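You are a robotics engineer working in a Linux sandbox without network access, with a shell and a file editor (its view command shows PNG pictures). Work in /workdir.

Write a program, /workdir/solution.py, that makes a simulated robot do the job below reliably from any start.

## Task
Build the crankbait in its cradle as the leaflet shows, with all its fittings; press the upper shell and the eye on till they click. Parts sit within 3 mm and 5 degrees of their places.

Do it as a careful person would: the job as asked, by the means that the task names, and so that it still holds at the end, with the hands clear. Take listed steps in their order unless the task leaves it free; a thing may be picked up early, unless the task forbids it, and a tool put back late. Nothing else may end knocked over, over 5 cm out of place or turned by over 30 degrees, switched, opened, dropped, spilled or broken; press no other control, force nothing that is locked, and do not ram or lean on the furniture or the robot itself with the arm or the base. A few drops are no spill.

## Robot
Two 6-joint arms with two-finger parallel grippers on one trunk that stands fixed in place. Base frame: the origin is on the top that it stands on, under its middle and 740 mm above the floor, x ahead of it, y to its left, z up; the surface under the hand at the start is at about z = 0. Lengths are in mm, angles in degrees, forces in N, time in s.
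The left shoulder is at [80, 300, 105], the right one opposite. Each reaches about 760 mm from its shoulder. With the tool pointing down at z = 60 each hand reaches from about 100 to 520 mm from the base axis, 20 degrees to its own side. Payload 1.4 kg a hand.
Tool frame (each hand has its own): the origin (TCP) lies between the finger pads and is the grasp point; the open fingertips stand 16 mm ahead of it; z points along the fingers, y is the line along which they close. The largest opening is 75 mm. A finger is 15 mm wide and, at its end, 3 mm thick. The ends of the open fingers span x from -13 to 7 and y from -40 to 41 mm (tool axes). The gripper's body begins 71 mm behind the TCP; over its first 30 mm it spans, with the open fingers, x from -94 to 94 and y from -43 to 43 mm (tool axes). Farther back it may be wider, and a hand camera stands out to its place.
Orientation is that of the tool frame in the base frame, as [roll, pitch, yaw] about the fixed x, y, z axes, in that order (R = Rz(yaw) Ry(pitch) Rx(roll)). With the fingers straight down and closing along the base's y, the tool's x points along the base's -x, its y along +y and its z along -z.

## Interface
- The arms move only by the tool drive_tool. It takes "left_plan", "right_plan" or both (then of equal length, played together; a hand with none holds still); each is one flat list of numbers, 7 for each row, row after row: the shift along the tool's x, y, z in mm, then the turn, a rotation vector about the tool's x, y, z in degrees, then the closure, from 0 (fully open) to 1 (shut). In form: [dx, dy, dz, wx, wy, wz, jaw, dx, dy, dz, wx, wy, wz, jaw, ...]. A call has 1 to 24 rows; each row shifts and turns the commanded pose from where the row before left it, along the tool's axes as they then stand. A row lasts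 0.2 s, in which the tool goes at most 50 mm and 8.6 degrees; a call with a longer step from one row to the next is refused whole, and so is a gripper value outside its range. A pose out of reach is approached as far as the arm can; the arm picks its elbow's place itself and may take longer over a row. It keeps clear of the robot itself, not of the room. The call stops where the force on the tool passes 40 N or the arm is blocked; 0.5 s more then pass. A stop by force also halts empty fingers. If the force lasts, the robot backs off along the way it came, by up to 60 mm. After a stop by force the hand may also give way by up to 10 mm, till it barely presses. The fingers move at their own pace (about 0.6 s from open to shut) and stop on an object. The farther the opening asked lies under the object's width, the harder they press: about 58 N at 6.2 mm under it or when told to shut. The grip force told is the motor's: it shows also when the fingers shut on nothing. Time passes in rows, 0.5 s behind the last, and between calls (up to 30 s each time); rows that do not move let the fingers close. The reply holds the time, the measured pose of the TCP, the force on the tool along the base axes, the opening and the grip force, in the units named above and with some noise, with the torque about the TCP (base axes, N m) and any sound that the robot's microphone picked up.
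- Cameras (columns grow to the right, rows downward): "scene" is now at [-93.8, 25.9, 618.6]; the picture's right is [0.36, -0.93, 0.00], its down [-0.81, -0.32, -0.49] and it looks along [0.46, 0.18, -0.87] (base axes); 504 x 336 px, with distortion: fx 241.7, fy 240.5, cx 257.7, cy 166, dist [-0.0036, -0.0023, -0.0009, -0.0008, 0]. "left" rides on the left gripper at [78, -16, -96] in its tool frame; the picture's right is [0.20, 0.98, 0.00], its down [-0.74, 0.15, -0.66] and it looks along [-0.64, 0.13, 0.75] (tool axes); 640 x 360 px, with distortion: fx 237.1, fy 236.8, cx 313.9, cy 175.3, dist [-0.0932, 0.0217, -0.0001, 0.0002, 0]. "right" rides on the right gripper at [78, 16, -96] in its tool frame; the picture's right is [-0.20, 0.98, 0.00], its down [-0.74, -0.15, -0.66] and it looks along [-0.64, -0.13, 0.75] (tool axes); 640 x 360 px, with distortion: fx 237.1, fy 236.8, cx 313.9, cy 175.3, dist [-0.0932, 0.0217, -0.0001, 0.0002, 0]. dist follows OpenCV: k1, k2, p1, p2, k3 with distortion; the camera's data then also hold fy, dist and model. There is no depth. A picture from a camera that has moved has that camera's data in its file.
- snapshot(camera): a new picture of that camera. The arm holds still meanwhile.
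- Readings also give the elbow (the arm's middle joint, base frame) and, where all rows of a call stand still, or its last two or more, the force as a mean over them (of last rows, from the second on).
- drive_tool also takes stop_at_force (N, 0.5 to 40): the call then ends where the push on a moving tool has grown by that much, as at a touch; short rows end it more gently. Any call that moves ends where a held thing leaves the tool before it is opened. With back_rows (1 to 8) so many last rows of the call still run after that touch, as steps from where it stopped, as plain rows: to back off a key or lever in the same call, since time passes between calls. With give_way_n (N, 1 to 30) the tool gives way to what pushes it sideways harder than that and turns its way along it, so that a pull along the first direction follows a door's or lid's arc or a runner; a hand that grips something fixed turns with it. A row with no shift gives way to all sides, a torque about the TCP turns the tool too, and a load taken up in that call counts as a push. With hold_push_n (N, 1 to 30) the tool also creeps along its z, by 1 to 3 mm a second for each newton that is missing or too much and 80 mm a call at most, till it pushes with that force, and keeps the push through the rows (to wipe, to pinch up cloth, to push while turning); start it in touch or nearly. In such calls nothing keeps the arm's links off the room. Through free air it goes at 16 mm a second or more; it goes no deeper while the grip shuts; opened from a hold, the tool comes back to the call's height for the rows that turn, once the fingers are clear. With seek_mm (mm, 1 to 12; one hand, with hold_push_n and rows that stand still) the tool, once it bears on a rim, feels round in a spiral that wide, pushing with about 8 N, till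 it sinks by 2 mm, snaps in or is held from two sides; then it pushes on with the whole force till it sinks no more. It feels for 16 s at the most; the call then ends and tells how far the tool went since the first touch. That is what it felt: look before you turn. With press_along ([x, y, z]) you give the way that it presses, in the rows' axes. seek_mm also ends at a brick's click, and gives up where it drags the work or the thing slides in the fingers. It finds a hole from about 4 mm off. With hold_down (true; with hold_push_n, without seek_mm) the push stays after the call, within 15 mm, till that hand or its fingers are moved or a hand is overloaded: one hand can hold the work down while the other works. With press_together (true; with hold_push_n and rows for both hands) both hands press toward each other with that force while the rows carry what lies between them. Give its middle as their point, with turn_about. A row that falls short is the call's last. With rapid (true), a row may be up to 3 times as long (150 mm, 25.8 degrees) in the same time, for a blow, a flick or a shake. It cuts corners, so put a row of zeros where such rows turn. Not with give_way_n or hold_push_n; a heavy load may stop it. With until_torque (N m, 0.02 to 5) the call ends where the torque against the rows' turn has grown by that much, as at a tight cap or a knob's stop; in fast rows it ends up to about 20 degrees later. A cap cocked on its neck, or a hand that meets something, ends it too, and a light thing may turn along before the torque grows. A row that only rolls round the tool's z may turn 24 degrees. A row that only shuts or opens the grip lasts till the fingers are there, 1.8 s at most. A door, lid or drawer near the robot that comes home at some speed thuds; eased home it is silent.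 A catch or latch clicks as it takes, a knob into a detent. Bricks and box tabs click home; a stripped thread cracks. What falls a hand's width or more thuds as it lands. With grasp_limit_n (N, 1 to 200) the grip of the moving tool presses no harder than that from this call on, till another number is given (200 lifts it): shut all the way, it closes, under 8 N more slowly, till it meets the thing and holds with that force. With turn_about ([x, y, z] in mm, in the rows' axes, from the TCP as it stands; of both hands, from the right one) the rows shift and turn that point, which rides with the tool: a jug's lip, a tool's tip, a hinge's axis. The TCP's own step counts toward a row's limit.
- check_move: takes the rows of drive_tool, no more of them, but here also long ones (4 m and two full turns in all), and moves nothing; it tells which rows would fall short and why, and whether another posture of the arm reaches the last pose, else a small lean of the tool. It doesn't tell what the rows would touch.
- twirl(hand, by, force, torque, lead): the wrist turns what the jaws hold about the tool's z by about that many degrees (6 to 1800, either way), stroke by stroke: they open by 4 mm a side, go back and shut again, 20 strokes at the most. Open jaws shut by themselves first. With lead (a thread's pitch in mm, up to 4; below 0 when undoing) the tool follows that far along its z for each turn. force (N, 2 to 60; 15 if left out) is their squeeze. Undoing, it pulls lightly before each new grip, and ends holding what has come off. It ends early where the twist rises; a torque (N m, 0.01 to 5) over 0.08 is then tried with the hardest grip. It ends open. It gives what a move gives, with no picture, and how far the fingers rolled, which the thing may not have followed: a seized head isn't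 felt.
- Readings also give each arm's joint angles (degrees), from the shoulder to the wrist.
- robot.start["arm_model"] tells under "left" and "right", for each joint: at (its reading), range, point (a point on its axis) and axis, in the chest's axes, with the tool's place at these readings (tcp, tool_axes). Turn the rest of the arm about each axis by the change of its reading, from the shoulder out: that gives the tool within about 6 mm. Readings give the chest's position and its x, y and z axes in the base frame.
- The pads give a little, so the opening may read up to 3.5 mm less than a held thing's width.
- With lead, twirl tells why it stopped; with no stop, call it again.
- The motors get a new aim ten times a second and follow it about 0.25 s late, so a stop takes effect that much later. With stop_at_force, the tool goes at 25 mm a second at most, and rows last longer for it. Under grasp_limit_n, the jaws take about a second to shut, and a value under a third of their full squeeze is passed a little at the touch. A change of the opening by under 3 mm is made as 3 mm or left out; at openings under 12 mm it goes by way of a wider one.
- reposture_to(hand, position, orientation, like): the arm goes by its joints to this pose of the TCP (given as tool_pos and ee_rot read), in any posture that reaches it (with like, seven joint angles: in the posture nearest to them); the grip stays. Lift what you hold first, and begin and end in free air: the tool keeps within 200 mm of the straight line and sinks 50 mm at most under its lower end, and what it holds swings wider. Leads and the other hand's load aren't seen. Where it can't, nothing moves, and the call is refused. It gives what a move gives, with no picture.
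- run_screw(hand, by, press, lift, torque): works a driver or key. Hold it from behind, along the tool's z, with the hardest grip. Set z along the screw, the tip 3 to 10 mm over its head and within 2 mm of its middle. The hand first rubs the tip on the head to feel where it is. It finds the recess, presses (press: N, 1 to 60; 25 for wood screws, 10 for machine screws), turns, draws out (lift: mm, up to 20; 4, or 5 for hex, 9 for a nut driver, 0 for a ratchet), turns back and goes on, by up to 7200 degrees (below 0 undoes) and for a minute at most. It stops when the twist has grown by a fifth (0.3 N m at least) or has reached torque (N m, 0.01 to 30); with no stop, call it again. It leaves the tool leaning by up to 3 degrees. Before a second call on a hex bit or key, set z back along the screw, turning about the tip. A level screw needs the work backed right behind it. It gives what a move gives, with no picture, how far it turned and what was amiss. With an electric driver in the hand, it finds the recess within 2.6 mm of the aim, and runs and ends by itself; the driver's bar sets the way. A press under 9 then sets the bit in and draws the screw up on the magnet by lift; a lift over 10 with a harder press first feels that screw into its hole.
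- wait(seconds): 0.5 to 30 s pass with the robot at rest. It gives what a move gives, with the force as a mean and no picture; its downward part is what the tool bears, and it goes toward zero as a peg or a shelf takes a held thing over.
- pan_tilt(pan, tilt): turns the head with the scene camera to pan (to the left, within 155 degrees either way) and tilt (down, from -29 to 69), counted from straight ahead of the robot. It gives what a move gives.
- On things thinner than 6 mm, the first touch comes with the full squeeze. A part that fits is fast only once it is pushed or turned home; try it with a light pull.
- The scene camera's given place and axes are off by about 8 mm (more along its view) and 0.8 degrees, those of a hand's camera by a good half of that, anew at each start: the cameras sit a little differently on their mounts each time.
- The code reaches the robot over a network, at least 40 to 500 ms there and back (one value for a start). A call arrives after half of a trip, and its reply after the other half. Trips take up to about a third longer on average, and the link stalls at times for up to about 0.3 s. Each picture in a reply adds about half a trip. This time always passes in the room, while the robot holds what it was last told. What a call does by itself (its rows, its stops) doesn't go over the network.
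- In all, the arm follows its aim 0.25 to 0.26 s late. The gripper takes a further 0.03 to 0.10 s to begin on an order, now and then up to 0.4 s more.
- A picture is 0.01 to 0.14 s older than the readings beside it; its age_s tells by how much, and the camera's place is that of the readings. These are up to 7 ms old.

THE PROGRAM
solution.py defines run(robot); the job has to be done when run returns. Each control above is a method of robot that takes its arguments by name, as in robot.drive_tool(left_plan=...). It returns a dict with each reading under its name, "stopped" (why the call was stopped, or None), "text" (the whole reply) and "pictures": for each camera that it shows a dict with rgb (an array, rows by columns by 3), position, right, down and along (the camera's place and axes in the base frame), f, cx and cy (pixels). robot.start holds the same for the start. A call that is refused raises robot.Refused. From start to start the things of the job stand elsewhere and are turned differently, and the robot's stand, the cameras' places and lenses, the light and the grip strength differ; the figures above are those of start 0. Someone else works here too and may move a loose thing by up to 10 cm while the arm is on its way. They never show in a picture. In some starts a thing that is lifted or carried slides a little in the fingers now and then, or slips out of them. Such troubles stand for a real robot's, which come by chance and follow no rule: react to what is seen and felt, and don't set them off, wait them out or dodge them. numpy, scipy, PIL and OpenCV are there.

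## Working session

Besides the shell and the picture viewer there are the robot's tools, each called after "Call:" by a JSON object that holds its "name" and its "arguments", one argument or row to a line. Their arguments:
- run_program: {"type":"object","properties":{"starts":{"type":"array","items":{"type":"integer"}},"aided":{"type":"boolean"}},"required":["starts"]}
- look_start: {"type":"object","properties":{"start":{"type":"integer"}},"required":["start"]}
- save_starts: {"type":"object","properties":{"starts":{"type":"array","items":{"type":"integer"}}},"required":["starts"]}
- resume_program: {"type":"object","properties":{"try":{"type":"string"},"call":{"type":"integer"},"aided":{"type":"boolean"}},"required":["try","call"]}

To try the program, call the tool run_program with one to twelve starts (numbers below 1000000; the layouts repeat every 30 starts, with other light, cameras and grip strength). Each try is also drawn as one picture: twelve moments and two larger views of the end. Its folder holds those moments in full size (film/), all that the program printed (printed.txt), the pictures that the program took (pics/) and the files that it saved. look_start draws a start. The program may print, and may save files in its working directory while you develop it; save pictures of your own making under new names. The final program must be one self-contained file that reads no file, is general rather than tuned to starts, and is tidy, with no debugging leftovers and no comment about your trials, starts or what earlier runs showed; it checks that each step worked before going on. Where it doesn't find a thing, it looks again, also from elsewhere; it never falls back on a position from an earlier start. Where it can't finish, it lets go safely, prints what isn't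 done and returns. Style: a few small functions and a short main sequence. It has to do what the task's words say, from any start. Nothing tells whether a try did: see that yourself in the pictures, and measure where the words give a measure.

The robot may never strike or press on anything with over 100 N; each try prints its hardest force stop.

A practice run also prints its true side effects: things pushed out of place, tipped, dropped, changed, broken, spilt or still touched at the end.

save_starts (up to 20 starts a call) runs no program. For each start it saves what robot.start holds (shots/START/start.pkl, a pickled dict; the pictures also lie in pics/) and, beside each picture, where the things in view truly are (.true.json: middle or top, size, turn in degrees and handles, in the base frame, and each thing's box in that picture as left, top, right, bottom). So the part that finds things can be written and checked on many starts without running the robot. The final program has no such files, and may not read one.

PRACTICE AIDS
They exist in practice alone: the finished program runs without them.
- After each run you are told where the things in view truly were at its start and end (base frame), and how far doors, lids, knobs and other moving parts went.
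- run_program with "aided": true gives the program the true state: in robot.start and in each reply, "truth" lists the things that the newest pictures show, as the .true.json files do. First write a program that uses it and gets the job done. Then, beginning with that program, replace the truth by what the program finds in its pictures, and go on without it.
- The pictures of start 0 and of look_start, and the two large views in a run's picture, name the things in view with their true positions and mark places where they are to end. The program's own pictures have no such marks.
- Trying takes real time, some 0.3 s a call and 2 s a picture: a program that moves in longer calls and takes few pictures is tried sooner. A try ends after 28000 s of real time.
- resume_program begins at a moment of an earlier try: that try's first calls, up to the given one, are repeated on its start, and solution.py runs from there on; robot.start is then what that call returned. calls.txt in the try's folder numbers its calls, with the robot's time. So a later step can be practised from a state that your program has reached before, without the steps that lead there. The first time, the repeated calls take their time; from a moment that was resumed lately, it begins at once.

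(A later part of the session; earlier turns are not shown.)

```bash
cd /workdir && cat src/a_geo.py src/b_shape.py src/c_models.py src/d_fit.py
```

```text
"""Builds the crankbait in its cradle, in the order of the leaflet.

Every thing is found by fitting its drawn shape to the edges in a hand camera's
picture. The arms are steered by those fits, since their own readings are off by
more than the half millimetre of play that the fittings have.
Lengths are in mm, angles in degrees; poses are 4 x 4 matrices.
"""
import contextlib
import functools
import itertools

import cv2
import numpy as np
from scipy.linalg import block_diag
from scipy.ndimage import gaussian_filter1d
from scipy.spatial import ConvexHull
from scipy.spatial.transform import Rotation

norm = np.linalg.norm
UP = np.array([0., 0., 1.])


class Trouble(Exception):
    """A step did not work."""


# ---------------------------------------------------------------- poses

def step(v):
    """The pose made of a shift v[:3] and a rotation vector v[3:]."""
    T = np.eye(4)
    T[:3, :3] = cv2.Rodrigues(np.radians(np.array(v[3:], float)))[0]
    T[:3, 3] = v[:3]
    return T


def unstep(T):
    return np.r_[T[:3, 3], Rotation.from_matrix(T[:3, :3]).as_rotvec(degrees=True)]


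def at(x=0., y=0., z=0., yaw=0.):
    return step([x, y, z, 0, 0, yaw])


def turn(x=0., y=0., z=0.):
    return step([0, 0, 0, x, y, z])


def frame(axes, origin):
    u, _, vt = np.linalg.svd(np.array(axes, float).T)
    T = at(*origin)
    T[:3, :3] = u @ vt
    return T


def inv(T):
    R = np.eye(4)
    R[:3, :3] = T[:3, :3].T
    R[:3, 3] = -T[:3, 3] @ T[:3, :3]
    return R


def moved(T, points):
    return np.asarray(points, float) @ T[:3, :3].T + T[:3, 3]


def unit(v):
    return v / (norm(v, axis=-1, keepdims=True) + 1e-12)


def yaw_of(T):
    return np.degrees(np.arctan2(T[1, 0], T[0, 0]))


def tilt_of(T):
    return np.degrees(np.arccos(np.clip(T[2, 2], -1, 1)))


def wrap(angle):
    return (angle + 180) % 360 - 180


# ---------------------------------------------------------------- shapes

def level(outline, z):
    return np.c_[np.array(outline, float), np.full(len(outline), z)]


def closed(outline, z):
    return level([*outline, outline[0]], z)


def prism(outline, low, high):
    return np.vstack([level(outline, low), level(outline, high)])


def box(x0, x1, y0, y1):
    return [(x0, y0), (x1, y0), (x1, y1), (x0, y1)]


def circle(x, y, radius, n=16):
    a = np.arange(n) * 2 * np.pi / n
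    return np.c_[x + radius * np.cos(a), y + radius * np.sin(a)]


def lathe(*rings):
    return np.vstack([level(circle(0, 0, radius, 24), z) for radius, z in rings])


def along(starts, ends, gap):
    """Points about a gap apart on the given segments, with their directions."""
    count = np.maximum(1, np.round(norm(ends - starts, axis=1) / gap)).astype(int)
    k = np.repeat(np.arange(len(count)), count)
    part = (np.arange(len(k)) - (np.cumsum(count) - count)[k] + .5) / count[k]
    return starts[k] + part[:, None] * (ends - starts)[k], unit(ends - starts)[k]


class Shape:
    """Convex solids, and lines drawn on them.

    A tint is the change of colour across an edge, from the inside outward or
    from the left of a line to its right; all zero if it may be any. Supports
    are further solids whose own edges are not looked for. Loose and sunk are the
    shapes that show of it on the table and in its seat.
    """
    blur = 1

    def __init__(self, colour, solids, tint=None, lines=(), gap=1., supports=()):
        self.solids, self.supports = [np.array(s, float) for s in solids], list(supports)
        self.faces = [np.unique(ConvexHull(s).equations.round(6), axis=0) for s in self.solids]
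        self.balls = [(s.mean(0), norm(s - s.mean(0), axis=1).max()) for s in self.solids]
        self.colour, self.tint, self.gap, self.loose, self.sunk = colour, tint, gap, self, self
        self.kind = 'steel' if self.blur > 1 else 'brass' if colour is BRASS else 'plain'
        self.bleed = .55 if colour is GREY and gap < 1 else .15
        inner = np.vstack([s.mean(0) + k * (s - s.mean(0)) for s in self.supports[:1] or self.solids for k in (.75, .45)])
        self.inner = inner[::len(inner) // 50 + 1]
        self.corners = np.vstack(self.solids + self.supports)
        self.middle, self.marks = (self.corners.min(0) + self.corners.max(0)) / 2, []
        for line, line_tint in lines:
            points, ways = along(line[:-1], line[1:], gap)
            self.marks.append((points, ways, np.tile(line_tint, (len(points), 1))))

    def hides(self, eye, points, margin=0., short=.6):
        """Which of the points have this shape between them and the eye."""
        hidden, rays = np.zeros(len(points), bool), points - eye
        length = norm(rays, axis=1)
        for faces, (centre, radius) in zip(self.faces, self.balls):
            toward = centre - eye
            near = toward @ toward - (rays @ toward / length) ** 2 < (radius + 2 * abs(margin)) ** 2
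            if near.any():
                rate = rays[near] @ faces[:, :3].T + 1e-9
                meet = (margin - faces[:, 3] - faces[:, :3] @ eye) / rate
                enter, leave = np.where(rate < 0, meet, 0).max(1), np.where(rate > 0, meet, np.inf).min(1)
                hidden[near] |= enter < np.minimum(leave, 1 - short / length[near])
        return hidden

    def facing(self, up):
        return self

    def edges(self, eye):
        """Points, directions and tints of the edges that show from the eye."""
        found = [(p[k], w[k], t[k]) for p, w, t in self.marks for k in [~self.hides(eye, p)]]
        for solid in self.solids if self.tint is not None else ():
            ahead = unit(solid.mean(0) - eye)
            side = unit(np.cross(ahead, [.31, .53, .79]))
            flat = (solid - eye) @ np.c_[side, np.cross(side, ahead)] / ((solid - eye) @ ahead)[:, None]
            rim = solid[cv2.convexHull(flat.astype(np.float32), returnPoints=False).ravel()]
            points, ways = along(rim, np.roll(rim, -1, 0), self.gap)
            outside = points + .3 * unit(np.cross(points - eye, ways))
            k = ~self.hides(eye, outside, short=-1000)
            found.append((points[k], ways[k], np.tile(self.tint, (k.sum(), 1))))
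        return [np.vstack(column) for column in zip(*found)]


class Steel(Shape):
    """A polished solid: its sides mirror the ground, and only what faces up shows grey, with a soft edge."""
    blur = 2

    def facing(self, up):
        heights = self.corners @ up
        return Shape(self.colour, [self.corners[heights > heights.max() - 4]], self.tint, gap=self.gap)


# ---------------------------------------------------------------- the things

ANY, LIGHTER, DARKER = (0, 0, 0), (1, 1, 1), (-1, -1, -1)
# A colour is a range of log(red / green) and of log(blue / green), both counted from the mat's.
MAT, WOOD = [(-.08, .075), (-.09, .06)], [(.3, .56), (-.36, -.02)]
GREY, CREAM, GREEN = [(.13, .28), (.1, .25)], [(.15, .3), (-.05, .09)], [(-.6, .5), (-1.6, -.38)]
BRASS, YELLOW = [(.1, .8), (-2, -.45)], [(.2, .65), (-2.5, -.5)]
ORANGE, RED = [(.5, 1.4), (-1.4, .05)], [(.75, 2), (-.22, .3)]
COLOURS = [[(-9., 9.), (-9., 9.)], MAT, WOOD, GREY, CREAM, GREEN, BRASS, YELLOW, ORANGE, RED]
FLANK = np.array([(-80, 3), (-77, 8), (-70, 14.5), (-58, 21), (-42, 25.5), (-25, 27), (-5, 26.5),
                  (17, 23.6), (38, 19.6), (58, 15.2), (80, 10)])
OUTLINE = np.vstack([FLANK * (1, -1), FLANK[::-1]])
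POCKETS = [(-30, 2, 7.6), (-7, 2, 7.6), (15, 4, 6.1), (36, 3, 6.1)]
RECESSES = [(-19, -16.9), (24, -12.4)]
SLIT = at(-52.4, -9.3, 0, 225)
SOCKET = (-60.5, 4)
SLAB = prism(box(-90, 90, -100, 100), 0, 12)


def half_width(x):
    return np.interp(x, *FLANK.T)


def belly(x0, x1):
    return [(x, -half_width(x)) for x in (x0, *(x for x in FLANK[:, 0] if x0 < x < x1), x1)]


def lower_shell():
    """Origin in the middle of the flat face; x toward the tail, the belly at -y."""
    rim = [(-80, 3), *belly(-80, -63.5)], [*belly(-60.5, -21.5)]
    for (x, y), end in zip(RECESSES, (21.5, 80)):
        rim[1].extend((x + u, y + v) for u, v in [(-2.5, -3.5), (-8.5, -3.5), (-8.5, 3.5),
                                                  (8.5, 3.5), (8.5, -3.5), (2.5, -3.5)])
        rim[1].extend(belly(x + 2.5, end))
    tail = [(80, 3.5), (71.5, 3.5), (71.5, 7), (64.5, 7)]
    rim[1].extend([*np.array(tail) * (1, -1), *tail[::-1], *FLANK[::-1]])
    slit = moved(SLIT, level([(11, -1.75), (0, -1.75), (0, 1.75), (11, 1.75)], 0))
    lines = [level(r, 0) for r in rim] + [slit] + [closed(circle(*p)[::-1], 0) for p in POCKETS]
    pegs = [prism(circle(x, y, 2.5, 8), 0, 5) for x, y in [(-48, 11), (54, 0)]]
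    return Shape(CREAM, [prism(OUTLINE, -14, 0), *pegs], lines=[(line, (-.6, -.6, -1)) for line in lines], gap=1.5)


def upper_shell():
    """Origin in the middle of the flat face, which lies downward."""
    body = np.vstack([prism(OUTLINE, 0, 7.6), level(OUTLINE * (.996, .972), 11.5), level(OUTLINE * (.96, .885), 14)])
    lines = [(closed(circle(*SOCKET, 6.5, 24), 14), (-.5, 1, -.5))]
    for x in -28 + 18.1 * np.arange(6):
        y = .8 * half_width(x)
        lines += [(level([(x + 3, -6), (x + 1.9, 0), (x + 1.9 + .098 * y, y)], 14), (.3, 1, 0)),
                  (level([(x - 1 - .156 * y, y), (x - 1, 0), (x + 1.1, -6)], 14), (.3, 1, 0))]
    return Shape(GREEN, [body], ANY, lines, gap=2)


def cradle():
    """Origin on the table under the shell's middle."""
    pins = [prism(circle(x, y, 4, 12), 10, 18) for x, y in
            [(-84.5, 0), (-40, 30.5), (-40, -30.5), (48, 22.2), (48, -22.2)]]
    lines = [(closed(box(-112, 135.5, -49, 49), 10), (-1, 0, -.6)), (closed(OUTLINE, 10), ANY)]
    return Shape(GREY, [*pins, prism(box(80.7, 111, -5, 5), 10, 21)], LIGHTER, lines, 2.5,
                 [prism(box(-113, 137, -50, 50), 0, 10)])


def board():
    """The board of the fittings; origin on the table under its middle."""
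    rings = [prism(circle(x, 70, radius, 24), 12.3, 16.4) for x, radius in [(-68, 12), (-22, 12), (24, 10.5), (68, 10.5)]]
    rails = prism(box(-67, -37, 0, 12), 12, 18)
    return Shape(WOOD, rings, (1, .5, 0), [(closed(box(-89.5, 89.5, -99.5, 99.5), 11.7), (-1, 0, 0))], 2.5, [SLAB, rails])


def hanger():
    """Origin under the middle of the T head; the ring lies toward -y."""
    turns = np.radians(np.linspace(-19, -341, 18))
    ring = np.c_[6.1 * np.sin(turns), 6.1 * np.cos(turns) - 17.5]
    rim = [*ring, (2, -3), (8, -3), (8, 3), (-8, 3), (-8, -3), (-2, -3)]
    solids = [prism(p, 0, 2.5) for p in (box(-8, 8, -3, 3), box(-2, 2, -13, 0), ring)]
    lines = closed(rim, 2.5), closed(circle(0, -17.5, 3.5)[::-1], 2.5)
    return Shape(GREY, solids, lines=[(line, ANY) for line in lines], gap=.7)


def fin():
    """Origin under the front of the T head; the blade lies toward +x."""
    blades = [[(17, -side), (17, 8 * side), (45, 22 * side), (59, 22 * side), (49, 0)] for side in (1, -1)]
    return Shape(RED, [prism(p, 0, 3) for p in (box(0, 6, -6.5, 6.5), box(1, 18, -3, 3), *blades)], (-.7, 1, 0))


def lip():
    """Stands on edge; origin in the middle of the tab's end, the blade toward +x."""
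    half = np.array([(15.3, 10.8), (21, 14), (40, 14), (46, 9.8), (48, 0)])
    plates = box(0, 17, -10.8, 10.8), [*half, *half * (1, -1)]
    creases = [(np.array([(x, -1.1, z * side), (x, 1.1, z * side)]), ANY)
               for x, z in [(0, 10.8), *half[1:]] for side in (1, -1)]
    return Shape(ORANGE, [prism(p, -1.4, 1.4)[:, [0, 2, 1]] for p in plates], (-1, 1.2, -.3), 2 * creases)


def eye():
    body = lathe((4.7, 0), (5.9, 2), (6, 4.5), (5.7, 7), (4.3, 8))
    return Shape(YELLOW, [body], (-.2, -.5, 1), [(closed(circle(0, 0, 3.3), 8), (1, 1, 0))], gap=.7)


def slug(radius, colour, tint):
    """A weight or rattle; origin in the middle of its foot."""
    rim = circle(0, 0, radius - 1.15, 24)
    ends = [(closed(rim, 20), (-.5, -.5, -1)), (closed(rim[::-1], 0), (-.5, -.5, -1))] if colour is GREY else []
    shape = Shape(colour, [lathe((radius - 1, 0), (radius, 1), (radius, 19), (radius - 1, 20))], tint, ends, .8)
    shape.loose = Steel(GREY, shape.solids, DARKER, gap=.8) if colour is GREY else shape
    shape.sunk = Shape(colour, [lathe((radius + .6, 10.5), (radius, 19), (radius - 1, 20))], tint, gap=.8)
    return shape


def fingers(opening):
    """The two fingers, in the tool frame."""
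    cuts = [(16, 7, -4.5, 0, 0, 2.8), (-9, 6.4, -27, .8, 1.2, 7.7), (-30, 6.5, -47, 1.6, 2.4, 16.2)]
    solids = []
    for side in (1, -1):
        rings = [[(x, side * (opening / 2 + y), z) for x, y in [(near, a), (near, thick), (far, b), (far, b + 2)]]
                 for z, near, far, a, b, thick in cuts]
        solids += [rings[0] + rings[1], rings[1] + rings[2]]
    return Shape(None, solids, LIGHTER, gap=1.5)


def palm(opening):
    """What of the hand lies behind the fingertips and may stand in a picture."""
    cuts = [(-29, 7, -47, 16.5), (-55, 7, -60, 28), (-75, -4, -60, 28)]
    roots = [[(x, side * (opening / 2 + y), z) for z, near, far, thick in cuts
              for x, y in [(near, 0), (near, thick), (far, 1), (far, 8)]] for side in (1, -1)]
    return Shape(None, [*roots, prism(box(-94, -6, -50, 50), -130, -59)])


LOWER, UPPER, CRADLE, BOARD = lower_shell(), upper_shell(), cradle(), board()
RINGS = Shape(None, BOARD.solids, LIGHTER, gap=2)
HANGER, FIN, LIP, EYE = hanger(), fin(), lip(), eye()
WEIGHT, RATTLE = slug(6.9, GREY, LIGHTER), slug(5.5, BRASS, (-.25, 0, 1))

# ---------------------------------------------------------------- fitting shapes to pictures

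SURE = .45


class Picture:
    """A picture, where its camera stood, and what stands in the way in it."""

    def __init__(self, data, camera=None):
        self.rgb = data['rgb']
        self.focal = np.array([data['f'], data.get('fy', data['f'])])
        self.centre = np.array([data['cx'], data['cy']])
        self.lens = np.array(data.get('dist', np.zeros(5)), float)
        self.size = np.array(self.rgb.shape[1::-1])
        told = frame([data['right'], data['down'], data['along']], data['position'])
        self.camera = told if camera is None else camera
        self.screens, self.above = [], None

    @functools.lru_cache(2)
    def hues(self):
        """Each pixel's colour, counted from the mat's; what glares passes for brass."""
        red, green, blue = cv2.split(np.log(cv2.GaussianBlur(np.float32(self.rgb), (0, 0), .7) + 8))
        hue = cv2.merge([red - green, blue - green])
        mat = within(hue, [(-.5, -.1), (-.4, .1)]) & (self.rgb[..., 1] > 40)
        hue -= np.median(hue[::3, ::3][mat[::3, ::3]], axis=0)
        hue[self.rgb[..., 1] > 238] = np.mean(BRASS, 1)
        return hue

    @functools.lru_cache(4)
    def image(self, kind, soft=0):
        """The image to look for edges in: softened by so much, or else in linear light.

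        Steel is told by its hue alone, and brass gets its colour back where it glares.
        """
        image = np.float32(self.rgb)
        if kind == 'steel':
            image[:] = np.interp(self.hues()[..., 1:], (0, .2), (180, 220))
        elif kind == 'brass':
            glare = grown(np.interp(image[..., 1], (225, 242), (0, 1)), 1)
            image[..., 2] *= cv2.GaussianBlur(1 - glare, (0, 0), .7)
        return cv2.GaussianBlur(image, (0, 0), soft) if soft else cv2.pow(image / 255, 2.2)

    def likeness(self, shape, T, shifts=np.zeros((1, 2))):
        """The share of a shape that has its colour, at each shift."""
        points = moved(T, shape.facing(T[2, :3]).inner)
        uv = self.pixels(points[self.shows(points, but=shape)])
        if shape.colour is None or len(uv) < 5:
            return np.ones(len(shifts))
        return within(sample(self.hues(), uv[:, None] + shifts), shape.colour).mean(0)

    @property
    def eye(self):
        return self.camera[:3, 3]

    def pixels(self, points):
        p = moved(inv(self.camera), points)
        depth = np.maximum(p[..., 2], 1e-3)
        x, y = np.clip(p[..., 0] / depth, -3, 3), np.clip(p[..., 1] / depth, -3, 3)
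        k1, k2, p1, p2, _ = self.lens
        r = x * x + y * y
        grow = 1 + k1 * r + k2 * r * r
        return np.stack([x * grow + 2 * p1 * x * y + p2 * (r + 2 * x * x),
                         y * grow + 2 * p2 * x * y + p1 * (r + 2 * y * y)], -1) * self.focal + self.centre

    def rays(self, pixels):
        K = np.diag([*self.focal, 1.])
        K[:2, 2] = self.centre
        flat = cv2.undistortPointsIter(np.array(pixels, float).reshape(-1, 1, 2), K, self.lens,
                                       None, None, (3, 30, 1e-6))[:, 0]
        return unit(np.c_[flat, np.ones(len(flat))] @ self.camera[:3, :3].T)

    def on_level(self, pixels, z):
        rays = self.rays(pixels)
        return self.eye + rays * (z - self.eye[2]) / np.minimum(rays[:, 2:], -1e-3)

    def shows(self, points, but=None, border=4):
        """Which points are in the frame and behind none of the screens."""
        uv = self.pixels(points)
        seen = ((uv > border) & (uv < self.size - 1 - border)).all(1)
        for shape, T, margin in self.screens:
            if shape is not but:
                seen &= ~shape.hides(moved(inv(T), self.eye), moved(inv(T), points), margin)
        return seen

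    def edges(self, shape, T):
        """A shape's visible edges: their points on it, pixels, normals and tints."""
        points, ways, tints = shape.facing(T[2, :3]).edges(moved(inv(T), self.eye))
        k = self.shows(moved(T, points), but=shape)
        uv = self.pixels(moved(T, points[k]))
        way = unit(self.pixels(moved(T, points[k] + .1 * ways[k])) - uv)
        return points[k], uv, np.c_[-way[:, 1], way[:, 0]], tints[k]


def within(hue, colour):
    return cv2.inRange(hue, *np.transpose(colour)) > 0


def grown(image, radius):
    return cv2.dilate(image, cv2.getStructuringElement(cv2.MORPH_ELLIPSE, (2 * radius + 1,) * 2))


def sample(image, uv, how=cv2.INTER_LINEAR):
    return cv2.remap(image, np.ascontiguousarray(uv, np.float32), None, how, borderMode=cv2.BORDER_REPLICATE)


def contrast(slope, tints):
    """The strength of colour slopes (edge, place, colour) of the kind that the tints ask."""
    strength, free = (slope @ np.float32(unit(tints))[..., None])[..., 0], ~tints.any(1)
    strength[free] = np.sqrt(slope[free] ** 2 @ np.ones(3, np.float32))
    return strength


def find_edges(image, uv, normals, tints, reach):
    """How far along each normal the edge truly lies, and how much to trust that."""
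    s = np.arange(-reach - 3, reach + 3.01, .25)
    line = uv[:, None] + s[:, None] * normals[:, None]
    aside = normals[:, None, ::-1] * [.6, -.6]
    light = sum(sample(image, line + k * aside, cv2.INTER_CUBIC) for k in (-1, 0, 1)) / 3
    shade = np.maximum(light, 1e-6) ** (1 / 2.2) * 255
    strength = contrast(4 * gaussian_filter1d(shade, 2, axis=1, order=1), tints)
    peak = (strength >= np.roll(strength, 1, 1)) & (strength >= np.roll(strength, -1, 1)) & (abs(s) <= reach)
    rank = np.sqrt(np.maximum(strength, 0)) * np.exp(-.7 * (s / reach) ** 2) * peak
    k, rows = rank.argmax(1), np.arange(len(uv))
    slope = gaussian_filter1d(light, 2, axis=1, order=1)
    inside = shade[rows, np.maximum(k - 8, 0)] + 10
    kind = np.where(tints.any(1)[:, None], tints / inside ** 1.2, slope[rows, k])
    slope = np.maximum(np.einsum('ijk,ik->ij', slope, kind), 0) + 1e-15
    offset = s[k]
    for _ in range(4):
        weight = slope * np.exp(-.5 * (s - offset[:, None]) ** 2)
        offset = weight @ s / weight.sum(1)
    trust = np.clip((strength[rows, k] - 2.5) / 8, 0, 1) * peak[rows, k] * (abs(offset - s[k]) < 1)
    glare = ((shade.min(2) > 250) & (abs(s - offset[:, None]) < 2)).any(1)
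    return offset, trust * np.where(glare, .3, 1)


class Fit:
    """A pose, the share of the edges that bear it out, and how well it is known."""

    def __init__(self, T, score=0., count=0, cov=None):
        self.T, self.score, self.count, self.cov = T, score, count, cov


def best(fits):
    return max(fits, key=lambda found: found.score, default=Fit(None))


def spread(*sigmas):
    return np.diag(np.square(np.array(sigmas, float)))


def upright(T, *sigmas):
    """A spread along the base's axes, told in the axes of a pose."""
    R = block_diag(T[:3, :3], T[:3, :3])
    return R.T @ spread(*sigmas) @ R


def fit(views, T, cov, reaches=(4, 3, 2, 1.5), prior=None):
    """Moves a pose till its shape's edges lie on those in the views (picture, shape).

    One more unknown for each view takes up that all edges may seem a little too far out.
    """
    prior = T if prior is None else prior
    blur, bleeds = views[0][1].blur, np.eye(len(views))
    firmness = np.linalg.inv(block_diag(cov, views[0][1].bleed ** 2 * bleeds))
    for reach in reaches:
        J, miss, trust = [np.zeros((0, len(firmness)))], [[]], [[]]
        for (picture, shape), bleed in zip(views, bleeds):
            points, uv, normals, tints = picture.edges(shape, T)
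            if len(points):
                offset, weight = find_edges(picture.image(shape.kind), uv, normals, tints, reach + blur - 1)
                nudged = picture.pixels(moved(T, points[:, None] + .01 * np.eye(3)))
                pull = np.einsum('ijk,ik->ij', nudged - uv[:, None], normals) / .01
                J.append(np.c_[pull, np.radians(np.cross(points, pull)), np.tile(bleed, (len(uv), 1))])
                miss.append(offset)
                trust.append(weight)
        J, miss, trust = np.vstack(J), np.concatenate(miss), np.concatenate(trust)
        off, change = np.r_[unstep(inv(prior) @ T), 0 * bleeds[0]], np.zeros(len(firmness))
        for width in blur * np.geomspace(reach, max(.3, reach / 5), 5):
            weight = trust / (1 + ((miss - J @ change) / width) ** 2) ** 2 / (.4 * blur ** 2) ** 2
            H = J.T @ (weight[:, None] * J) + firmness
            change = np.linalg.solve(H, J.T @ (weight * miss) - firmness @ off)
        T = T @ step(change[:6])
    agree = np.minimum(1, 2 * trust) * np.exp(-((miss - J @ change) / (.8 * blur)) ** 4)
    colour = min(1, 6 / blur ** 2 * max(picture.likeness(shape, T)[0] for picture, shape in views))
    return Fit(T, colour * agree.sum() / max(len(agree), 15), len(agree), np.linalg.inv(H)[:6, :6])


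def slide(picture, shape, T, reach):
    """The best shift of a shape across the picture, up to a reach in pixels: (score, pose)."""
    points, uv, normals, tints = picture.edges(shape, T)
    if len(points) < 10:
        return 0., T
    k = np.linspace(0, len(points) - 1, min(len(points), 120)).astype(int)
    uv, normals, tints = uv[k], normals[k], tints[k]
    stride = 1 if reach < 16 else 2
    s = np.arange(-reach, reach + 1, stride)
    shifts = np.stack(np.meshgrid(s, s), -1).reshape(-1, 2)
    soft = picture.image(shape.kind, .5 + .6 * stride)
    outer, inner = (sample(soft, np.float32(uv + side * normals)[:, None] + np.float32(shifts)) for side in (1, -1))
    score = np.tanh(contrast(outer - inner, tints) / 14).mean(0) - .05 * (shifts ** 2).sum(1) / reach ** 2
    score += .8 * np.minimum(picture.likeness(shape, T, shifts), .25)
    a, b = picture.rays([uv.mean(0), uv.mean(0) + shifts[score.argmax()]])
    return score.max(), at(*picture.eye) @ turn(*np.degrees(np.cross(a, b))) @ at(*-picture.eye) @ T


def locate(picture, shape, guesses, cov, reach=12, keep=3):
    """The best fit of a shape near any of the guessed poses, with a spread in its own axes or sigmas in the base's."""
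    slid = sorted(((*slide(picture, shape, T, reach), T) for T in guesses), key=lambda s: -s[0])
    fits = [fit([(picture, shape)], T, cov if np.ndim(cov) == 2 else upright(guess, *cov), (6, 4, 3, 2, 1.5), guess)
            for _, T, guess in slid[:keep]]
    return best(fits)
```

```bash
cd /workdir && pkill -f p2.py; cat src/e_arm.py src/f_parts.py src/g_bench.py
```

```text
# ---------------------------------------------------------------- the arms

DOWN = turn(y=180)
JOINTS = [0, 1, 3, 4, 5, 6]
SLACK = np.array([.25, .7, .6, .5, .5, .5])
STIFFNESS = 1000 * np.radians([85, 85, 85, 9, 10, 10])
WIGGLE = np.outer([*np.linspace(2.1, .9, 10) * (-1) ** np.arange(10), 0], [.3, .7, -.55, .5, .55, .5])


def hand(x, y, z, yaw=0., lean=0.):
    """A tool pose with the fingers down, leaning toward the heading yaw."""
    return at(x, y, z, yaw) @ turn(y=-lean) @ DOWN


def clicked(reply):
    return any(sound in reply['text'].partition('heard')[2] for sound in ('click', 'snap'))


class Errors:
    """A Kalman filter for the gap between the arms' readings and the truth.

    For each arm it holds the joints' zeros and sag, the base's and the tool's
    offset, and a drift that holds only near the last posture. For each landmark
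    it holds x, y and yaw.
    """
    ARM = np.array([1, 1.5, 1.5, 2.5, 2, 1.5, 0, 1, 1.5, 3, 3, 0, 3, 3, 3, .5, .7, .05,
                    1, 1, 2, .5, .5, .5, .7, .7, .7, .2, .2, .2])

    def __init__(self):
        self.x, self.cov = np.zeros(0), np.zeros((0, 0))

    def add(self, values, sigmas):
        self.x, self.cov = np.r_[self.x, values], block_diag(self.cov, spread(*sigmas))
        return np.arange(len(self.x) - len(values), len(self.x))

    def fade(self, slots, kept, sigmas):
        scale = np.ones(len(self.x))
        scale[slots] = kept
        self.x, self.cov = self.x * scale, self.cov * np.outer(scale, scale)
        self.cov[slots, slots] += (1 - kept ** 2) * sigmas ** 2

    def learn(self, miss, slots, noise):
        """Takes in that miss(), which depends on these slots, should be zero, unless that is too unlikely."""
        def miss_at(x):
            self.x = x
            return miss()

        old, J = self.x, np.zeros((6, len(self.x)))
        now = miss_at(old)
        J[:, slots] = np.array([miss_at(old + d) - now for d in .01 * np.eye(len(old))[slots]]).T / .01
        firmness = np.linalg.inv(J @ self.cov @ J.T + noise)
        gain, x = self.cov @ J.T @ firmness, old
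        for _ in range(3):
            surprise = miss_at(x) + J @ (old - x)
            x = old - gain @ surprise
        likely = surprise @ firmness @ surprise < 80
        self.x, self.cov = (x, self.cov - gain @ J @ self.cov) if likely else (old, self.cov)
        return likely


class Mark:
    """The place of a landmark, kept in the filter."""

    def __init__(self, errors, T):
        self.errors, self.slots = errors, errors.add([*T[:2, 3], yaw_of(T)], [20, 20, 8])

    @property
    def T(self):
        x, y, yaw = self.errors.x[self.slots]
        return at(x, y, 0, yaw)


class Linkage:
    """An arm's joints. Angles and poses may come in stacks."""

    def __init__(self, model, chest):
        self.rest, self.range, axes, points = (np.array(model[k], float)[JOINTS] for k in ('at', 'range', 'axis', 'point'))
        self.axes, self.points = unit(axes), points + chest
        self.tool = frame(model['tool_axes'], np.add(model['tcp'], chest))
        self.twists = np.zeros((6, 4, 4))
        self.twists[:, :3, :3] = np.cross(np.eye(3), self.axes[:, None])
        self.twists[:, :3, 3] = np.cross(self.points, self.axes)
        base, shoulder, elbow, hinge, swivel, roll = self.points
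        wrist = roll + self.axes[5] * ((swivel - roll) @ self.axes[5])
        self.wrist = inv(self.tool) @ [*wrist, 1]
        self.shoulder = (shoulder - base)[2] + 1j * norm((shoulder - base)[:2])
        self.senses = np.sign(self.axes[range(6), [2, 1, 1, 1, 0, 2]])
        self.lengths = norm(elbow - shoulder), norm(hinge - elbow), norm(wrist - hinge)

    def chain(self, q):
        """The tool's pose, and each joint's axis and place."""
        a = np.radians(q - self.rest)[..., None, None]
        links = np.eye(4) + np.sin(a) * self.twists + (1 - np.cos(a)) * (self.twists @ self.twists)
        for j in range(1, 6):
            links[..., j, :, :] = links[..., j - 1, :, :] @ links[..., j, :, :]
        axes, points = ((links[..., :3, :3] @ v[..., None])[..., 0] for v in (self.axes, self.points))
        return links[..., 5, :, :] @ self.tool, axes, points + links[..., :3, 3]

    def pose(self, q, errors=None):
        """The tool's pose as it reads or, given the arm's errors, as it truly is."""
        T, axes, points = self.chain(q)
        if errors is None:
            return T
        lever = np.cross(axes, (T @ [-30, 0, -110, 1])[..., None, :3] - points)[..., 2] / 300
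        bent = self.chain(q + errors[:6] + errors[6:12] * lever)[0]
        return step(errors[12:18]) @ bent @ step(errors[18:24] + errors[24:])

    def strain(self, q, point, force):
        """How far the soft joints must be told past their place for a point of the tool to push with a force."""
        T, axes, points = self.chain(q)
        return np.cross(axes, (T @ [*point, 1])[..., None, :3] - points) @ force / STIFFNESS

    def bends(self, T):
        """The angles between the links for a pose, by the plain geometry of the arm."""
        wrist = (T @ self.wrist)[..., :3] - self.points[0]
        heading = np.arctan2(wrist[..., 1], wrist[..., 0])
        x, y, z = ((T[..., 0, k] + 1j * T[..., 1, k]) * np.exp(-1j * heading) for k in range(3))
        pitch = np.arctan2(-z.real, -T[..., 2, 2])
        upper, fore, drop = self.lengths
        reach = wrist[..., 2] + 1j * norm(wrist[..., :2], axis=-1) - self.shoulder + drop * np.exp(1j * pitch)
        elbow = np.arccos(np.clip((abs(reach) ** 2 - upper ** 2 - fore ** 2) / (2 * upper * fore), -1, 1))
        lift = np.angle(reach / (upper + fore * np.exp(1j * elbow)))
        swivel, roll = np.arctan2(z.imag, np.hypot(z.real, T[..., 2, 2])), np.arctan2(-x.imag, y.imag)
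        return self.senses * np.degrees(np.stack([heading, lift, elbow, pitch - lift - elbow, swivel, roll], -1))

    def solve(self, T, errors=None, rounds=5):
        """The angles for a pose, and the room that they have."""
        zero, aim = self.rest - self.bends(self.tool), T
        for _ in range(rounds):
            aim = aim @ np.linalg.solve(self.pose(zero + self.bends(aim), errors), T)
        q = zero + self.bends(aim)
        return q, self.room(q, aim)

    def room(self, q, T):
        """How many degrees a posture keeps from the limits, a stretched elbow and the robot itself."""
        side = np.array([1, np.sign(self.points[0, 1]), 1])
        wrist, grip, camera = ((T @ p)[..., :3] * side for p in (self.wrist, [-28, 0, -37, 1], [64, 0, -131, 1]))
        balls = [(grip, (60, 300, 46), 152), (camera, (60, 300, 75), 128), (grip, (20, -300, 60), 175),
                 (camera, (60, -300, 75), 128), (wrist, (30, -300), 155), (grip, (0, 0), 110), (camera, (0, 0), 62)]
        clear = [norm(point[..., :len(centre)] - centre, axis=-1) - radius for point, centre, radius in balls]
        clear += [norm(wrist[..., :2] - (60, 300), axis=-1) / 2 - 22, q[..., 2] - 25, 2 * (89 - q[..., 0])]
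        return np.minimum(np.minimum(q - self.range[:, 0], self.range[:, 1] - q).min(-1), np.min(clear, 0) / 2)


class Arm:
    """One arm, steered in its joints: q is where they read, aim where they are told to go."""

    def __init__(self, robot, side, errors):
        self.robot, self.side, self.errors = robot, side, errors
        self.links = Linkage(robot.start['arm_model'][side], robot.start['chest position'])
        self.slots = errors.add(0 * Errors.ARM, Errors.ARM)
        self.read(robot.start)
        self.aim, self.seen_at, self.trim, self.gape, self.load = self.q, self.q, np.zeros(6), 75, None
        self.mount = inv(self.links.pose(self.q)) @ Picture(robot.start['pictures'][side]).camera
        self.told_mount, self.told_sums = self.mount, np.c_[.02 * np.eye(6), np.zeros(6)]
        self.parked, self.clicks, self.gripping, self.snags = False, 0, 0., []

    def read(self, reply):
        T = at(*reply[self.side + '_tool_pos'])
        T[:3, :3] = Rotation.from_euler('xyz', reply[self.side + '_ee_rot'], degrees=True).as_matrix()
        self.q = self.links.solve(T)[0]
        self.opening, self.push = reply[self.side + '_opening'], reply[self.side + '_contact_force'][2]

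    def pose(self, q):
        return self.links.pose(q, self.errors.x[self.slots])

    @property
    def T(self):
        return self.pose(self.q)

    def solve(self, T, rounds=4):
        return self.links.solve(T, self.errors.x[self.slots], rounds)

    def rows(self, path):
        """Rows that take the aim through these angles; steps that are too long are halved."""
        path, jaw = np.vstack([self.aim, *path]), np.clip(1 - self.gape / 75, 0, 1)
        while True:
            poses = self.links.pose(path)
            rows = np.array([[*unstep(inv(a) @ b), jaw] for a, b in zip(poses, poses[1:])])
            long = np.nonzero((norm(rows[:, :3], axis=1) > 45) | (norm(rows[:, 3:6], axis=1) > 8.3))[0]
            if not len(long):
                return rows
            path = np.insert(path, long + 1, (path[long] + path[long + 1]) / 2, axis=0)

    def play(self, path, **options):
        """Runs the joints through these angles; false if the arm was stopped."""
        path = np.clip(np.array(path) - self.trim, *(self.links.range + (.3, -.3)).T)
        rows, self.parked = self.rows(path), False
        for k in range(0, len(rows), 24):
            try:
                reply = self.robot.drive_tool(**{self.side + '_plan': rows[k:k + 24].ravel().tolist()}, **options)
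            except self.robot.Refused as refusal:
                self.aim = self.q
                raise Trouble(f'a move was refused ({refusal})') from refusal
            self.read(reply)
            self.clicks += clicked(reply)
            halted = reply['stopped'] or 'out of reach' in reply['text']
            self.aim = self.q if halted else path[-1]
            self.snags += [path[-1]] * bool(halted)
            if self.load and (self.opening < self.gripping / 2 or 'left the tool' in str(reply['stopped'])):
                part, self.load = self.load, None
                part.put(at(z=12 - part.middle[2]) @ part.T)
                raise Trouble(f'the {part.name} slipped out')
            if halted:
                return False
        return True

    def line(self, T, pace=12):
        """Angles along the straight way to a pose."""
        start = self.T
        way = unstep(inv(start) @ T)
        count = int(max(norm(way[:3]) / pace, norm(way[3:]) / 5)) + 1
        path, room = self.solve(np.array([start @ step(way * (k + 1) / count) for k in range(count)]))
        if room[-1] < -1.5:
            raise Trouble(f'the {self.side} arm does not reach there')
        return path

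    def lead(self, path):
        """A path with each joint led by as much as its friction holds it back."""
        return path + SLACK * np.clip((path - np.vstack([self.q, path[:-1]])) * len(path) / .1, -1, 1)

    def move(self, T, pace=12):
        path = self.line(T, pace)
        return self.play([*self.lead(path), self.lead(path)[-1], path[-1]])

    def wiggle(self, T):
        """Goes to a pose with a dying wiggle of all joints, which gets past their friction; gives the joints' miss."""
        path = self.line(T)
        self.play([*self.lead(path), *(path[-1] + WIGGLE * self.links.senses)])
        return self.q - path[-1]

    def settle(self, T):
        """Goes to a pose in free air exactly."""
        for _ in range(3):
            miss = np.clip(self.wiggle(T), -1.5, 1.5)
            self.trim = np.clip(self.trim + miss * np.where(abs(miss) > .45, .8, .3), -2, 2)
            if abs(miss).max() < .55:
                break

    def bear(self, point, *stages):
        """Goes through stages (pose, force, rows), while a point of the tool pushes with that force."""
        path, last = [], self.q
        for T, force, count in stages:
            q = self.line(T)[-1]
            q = q + self.links.strain(q, point, force)
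            path.extend(np.linspace(last, q, count + 1)[1:])
            last = q
        return self.play(self.lead(np.array(path)))

    def set_jaws(self, opening, force=200):
        self.gape = opening
        self.play([self.aim + self.trim], grasp_limit_n=force)

    def snapshot(self):
        """A picture. The joints creep, so they are read anew from the camera's told place, less its steady offset."""
        reply = self.robot.snapshot(camera=self.side)
        self.clicks += clicked(reply)
        picture = Picture(reply['pictures'][self.side])
        told, read = picture.camera @ inv(self.told_mount), self.links.pose(self.q)
        axes = np.c_[np.eye(3), read[:3, :3]]
        self.told_sums += axes.T @ np.c_[axes, (told - read)[:3, 3]]
        told[:3, 3] -= axes @ np.linalg.solve(self.told_sums[:, :6], self.told_sums[:, 6])
        picture.arm, picture.q = self, self.links.solve(told)[0]
        self.errors.fade(self.slots[24:], .8 * np.exp(-norm(picture.q - self.seen_at) / 25), Errors.ARM[24:])
        self.q = self.seen_at = picture.q
        return picture


# ---------------------------------------------------------------- the parts and the ways to hold them

PAD, PADS = np.array([(7, -30), (7, 16), (-4.5, 16), (-47, -30)]), at(1, 0, 11)


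class Grip:
    """A tool pose in a part's frame, and the part's width between the pads."""

    def __init__(self, T, width, cost=0.):
        self.T, self.width, self.cost = T, width, cost


def pinch(x, y, z, low, yaw, lean):
    """The tool pose with the pads on a point and the fingertips no lower than low."""
    corners = moved(hand(0, 0, 0, 0, lean), np.insert(PAD, 1, 0, axis=1))
    lowest = corners[:, 2].argmin()
    height = corners[:, 2] - corners[lowest, 2]
    near = np.interp(z - low, height[lowest::-1], corners[lowest::-1, 0])
    far = np.interp(z - low, height[lowest:], corners[lowest:, 0])
    return at(x, y, low, yaw) @ hand(-min((near + far) / 2, near + 8), 0, -corners[lowest, 2], 0, lean)


def pinches(width, yaws, *holds, rest=np.eye(4), leans=range(-30, 41, 10)):
    """Grips at every lean for each hold (x, y, z, low, cost) on a part that lies in some pose of rest."""
    return [Grip(inv(rest) @ pinch(*hold, yaw, lean), width, cost) for *hold, cost in holds for yaw in yaws
            for lean in leans]


def shell_grips(z, *depths):
    return [grip for x in (-15, -30, 0, -45, 18)
            for grip in pinches(2 * half_width(x) + 1, (0, 180), *[(x, 0, z, low, cost + abs(x + 15) / 10)
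                                                                   for low, cost in depths])]


def slug_grips(width):
    return [Grip(hand(0, 0, z, 0, lean) @ at(-1.25, 0, -13.5), width, cost)
            for z, leans, cost in [(15, range(-65, 66, 5), 0), (17.5, range(-65, 66, 5), 1), (14, (-110, -90, 90, 110), 4)]
            for lean in leans]


def hanger_grips():
    tipped = [Grip(hand(0, y, 1.25, yaw, lean) @ at(-1.25, 0, -13), 12.2, 6)
              for y in (-17.5, -20) for yaw in (90, -90) for lean in (-65, -50, -35, 35, 50, 65)]
    holds = (0, -18.5, 1.5, -2.5, 0), (0, -20, 1.5, -2.5, 1), (0, -18.5, 1.5, -.6, 2), (0, -18.5, 1.5, .3, 4)
    return pinches(12.2, (90, -90), *holds) + tipped


def fin_grips():
    return pinches(44, (0, 180), (52, 0, 1.5, -2.5, 0), (52, 0, 1.5, -.6, 2), (52, 0, 1.5, .3, 4))


def lip_grips():
    return pinches(2.8, (0, 180), (14, 0, 7, 2, 0), (29, 0, 4, -4, 1))


def eye_grips():
    leans = -33, -20, 0, 20, 35, 45
    return (pinches(12, [0], (0, 0, 5.5, 2.8, 0), (0, 0, 6.5, 4.8, 5))
            + pinches(12, (0, 180), (0, 0, 6, 1.5, 5), rest=at(z=6) @ turn(y=90) @ at(z=-4.2), leans=leans)
            + pinches(12, [0], (0, 0, 4, .8, 5), rest=at(z=8) @ turn(x=180), leans=leans))


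class Thing:
    """Something on the table. Its pose T, once known, may ride on an arm, a mark or another thing."""

    def __init__(self, name, shape):
        self.name, self.whole, self.host, self.anchor, self.offset, self.seen = name, shape, None, None, None, False
        self.slug, self.shell = shape in (WEIGHT, RATTLE), shape in (LOWER, UPPER)
        self.round, self.small = self.slug or shape is EYE, np.ptp(shape.corners[:, 0]) < 100

    @property
    def shape(self):
        return self.whole if self.held else self.whole.sunk if self.inserted else self.whole.loose

    @property
    def known(self):
        return self.offset is not None and getattr(self.anchor, 'known', True)

    @property
    def held(self):
        return isinstance(self.anchor, Arm) or isinstance(self.anchor, Thing) and self.anchor.held

    @property
    def inserted(self):
        return self.host is not None and self.anchor is self.host

    @property
    def middle(self):
        return moved(self.T, self.shape.middle)

    @property
    def T(self):
        return self.offset if self.anchor is None else self.anchor.T @ self.offset

    def forget(self):
        self.anchor = self.offset = None

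    def put(self, T, anchor=None):
        self.anchor, self.offset = anchor, T if anchor is None else inv(anchor.T) @ T


class Hook:
    """How a part is hooked in: the corner that dips first, its tilt, and from where it then slides home."""

    def __init__(self, corner, tilt, start):
        self.corner, self.way = corner, np.r_[-np.sign(start), 0]
        self.entry = at(*start) @ at(*corner) @ turn(*tilt) @ inv(at(*corner))


class Part(Thing):
    """A thing that goes to a seat on its host; it starts to engage at a depth over that seat."""

    def __init__(self, name, shape, host, seat, depth, grips, on_board=None, hook=None, spots=()):
        super().__init__(name, shape)
        self.host, self.seat, self.depth, self.grips = host, seat, depth, grips
        self.on_board, self.hook, self.spots = on_board, hook, spots
        self.foot, self.rise = shape.corners[:, 2].min(), 3 if self.slug else 2 if shape is EYE else 0
        self.placed = self.flat = self.balked = False
        self.grip, self.clicks, self.tries = None, 0, 0

    @property
    def goal(self):
        return self.host.T @ self.seat

    def doubt(self):
        """Takes the part to be in its seat, till a look has shown whether it is."""
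        self.placed = False
        self.put(self.goal, self.host)

    def twins(self, T):
        """The poses that look the same as this one."""
        turns = [turn(z=yaw) for yaw in range(0, 360, 15)] if self.round else [at()]
        flips = [at(), at(z=20) @ turn(x=180)] if self.slug else [at()]
        return np.array([T @ flip @ spin for flip in flips for spin in turns])


def leaflet(cradle):
    """The parts in the order in which they go in."""
    lower = Part('lower shell', LOWER, cradle, at(z=24), 8, shell_grips(-3, (-8.5, 0), (-5, 3)))
    slugs = [Part(f'{name} {k % 2 + 1}', shape, lower, at(x, y, -10.5), 10.5, slug_grips(2 * radius - 1.2))
             for k, ((x, y, radius), (name, shape)) in
             enumerate(zip(POCKETS, 2 * [('weight', WEIGHT)] + 2 * [('rattle', RATTLE)]))]
    hangers = [Part(f'hanger {k + 1}', HANGER, lower, at(x, y, -3), 3, hanger_grips(), at(-66 + 50 * k, -52, 22.3),
                    Hook((8, 3, 0), (-11, 6), (-1.5, -1.5))) for k, (x, y) in enumerate(RECESSES)]
    diving_lip = Part('lip', LIP, lower, SLIT @ at(1.2), 11, lip_grips(), at(-75, 6, 26),
                      Hook((0, 1.4, -10.8), (-11, -4), (3, -1.4)))
    tail_fin = Part('fin', FIN, lower, at(65, 0, -3), 3, fin_grips(), at(21, -60, 22),
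                    Hook((0, 6.5, 0), (-6, -11), (1.5, -1.5)))
    upper = Part('upper shell', UPPER, lower, at(), 10, shell_grips(6, (1.8, 0), (4.5, 3)),
                 spots=[(0, 0), (-42, 4), (50, 0)])
    return [lower, *slugs, *hangers, diving_lip, tail_fin, upper,
            Part('eye', EYE, upper, at(*SOCKET, 10), 4, eye_grips(), at(45, 10, 18), spots=[(0, 0)])]


# ---------------------------------------------------------------- what is known of the table

CORNER, CELLS = np.array([-150, -750]), np.array([900, 1600])


def cells(points):
    k = np.clip((points[..., :2] - CORNER + .5).astype(int), 0, CELLS - 1)
    return k[..., 0], k[..., 1]


def heap(heights, solid):
    """Raises a height map to the top of a convex solid."""
    faces = np.unique(ConvexHull(solid).equations.round(5), axis=0)
    (x0, y0, _), (x1, y1, _) = np.floor(solid.min(0)), np.ceil(solid.max(0))
    grid = np.mgrid[x0:x1 + 1, y0:y1 + 1].reshape(2, -1).T
    meet = (.5 - grid @ faces[:, :2].T - faces[:, 3]) / (faces[:, 2] + 1e-7)
    top, bottom = meet[:, faces[:, 2] >= 0].min(1), meet[:, faces[:, 2] < 0].max(1)
    k = cells(grid[top > bottom])
    heights[k] = np.maximum(heights[k], top[top > bottom] - .5)


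class Bench:
    """The arms, and the things on the table as far as they are known."""

    def __init__(self, robot):
        self.robot, self.errors = robot, Errors()
        self.arms = [Arm(robot, side, self.errors) for side in ('left', 'right')]
        self.cradle, self.board = Thing('cradle', CRADLE), Thing('board', BOARD)
        self.parts = leaflet(self.cradle)
        self.things = [self.cradle, self.board, *self.parts]
        self.clutter = self.boards = None
        self.pictures, self.explained = [], False

    @property
    def clicks(self):
        return sum(arm.clicks for arm in self.arms)

    def snapped(self, part):
        """Whether a part that has to be pressed on has clicked since it was taken up."""
        return bool(part.spots and part.grip) and self.clicks > part.clicks

    @property
    def oriented(self):
        """Whether the last look showed the cradle or a shell in it."""
        return any(thing.seen for thing in self.things if thing is not self.board)

    def known(self):
        return [thing for thing in self.things if thing.known]

    def solid(self, things=None, but=None):
        """A height map of these things, or of all that are known to lie on the table."""
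        heights = np.full(CELLS, -1, np.float32)
        for thing in self.things if things is None else things:
            if thing.known and not thing.held and (but is None or but not in (thing, thing.anchor)):
                for solid in thing.shape.solids + thing.shape.supports:
                    heap(heights, moved(thing.T, solid))
        return heights

    def ground(self, but=None):
        """Two height maps: what a hand must not touch, and what it had better keep off."""
        heights = self.solid(but=but)
        return np.maximum([grown(heights, 1), grown(heights, 5) + 3], self.clutter)

    def floor(self, part):
        """A height map of what a part may lie on."""
        shells = [other for other in self.parts if other.shell and other.placed]
        heights = self.solid([self.cradle, self.board, *shells], part)
        return np.maximum(heights, 12 * self.boards.repeat(2, 0).repeat(2, 1))

    def mark(self, thing, T):
        """Makes a level thing a landmark."""
        thing.anchor, thing.offset = Mark(self.errors, T), at(z=T[2, 3])

    def stage(self, picture, arm):
        """Tells a picture where its camera truly stood, and what may hide things in it."""
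        picture.camera = arm.T @ arm.mount
        picture.screens = [(shape(arm.opening), arm.T, 1) for shape in (fingers, palm)]
        picture.screens += [(thing.shape, thing.T, -1 if thing.shape in (LOWER, UPPER) else .5) for thing in self.known()]

    def sight(self, arm, picture, thing):
        """Learns from how a landmark shows; false if it does not show."""
        self.errors.cov[thing.anchor.slots, thing.anchor.slots] += (.05, .05, .02) if thing in self.parts else .005
        if norm(thing.T[:3, 3] - picture.eye) > 520 or len(picture.edges(thing.shape, thing.T)[0]) < 70:
            return False
        loose = spread(10, 10, 10, 4, 4, 4)
        found = locate(picture, thing.shape, [thing.T], loose, 6)
        if found.score < .6:
            found = locate(picture, thing.shape, [thing.T @ turn(z=yaw) for yaw in range(-8, 9, 2)], loose, 36)
        if found.score < .55 or found.count < 60:
            return False
        shown = inv(found.T) @ picture.camera
        return self.errors.learn(lambda: unstep(shown @ inv(arm.T @ arm.mount) @ thing.T),
                                 np.r_[arm.slots, thing.anchor.slots],
                                 3 * found.cov + spread(.1, .1, .1, .1, .1, .05))

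    def look(self, arm):
        """Takes a picture with a hand's camera and sets the arm's errors by the landmarks in it."""
        picture = arm.snapshot()
        for thing in self.things:
            thing.seen = False
            if isinstance(thing.anchor, Mark):
                self.stage(picture, arm)
                thing.seen = self.sight(arm, picture, thing)
        self.stage(picture, arm)
        return picture
```

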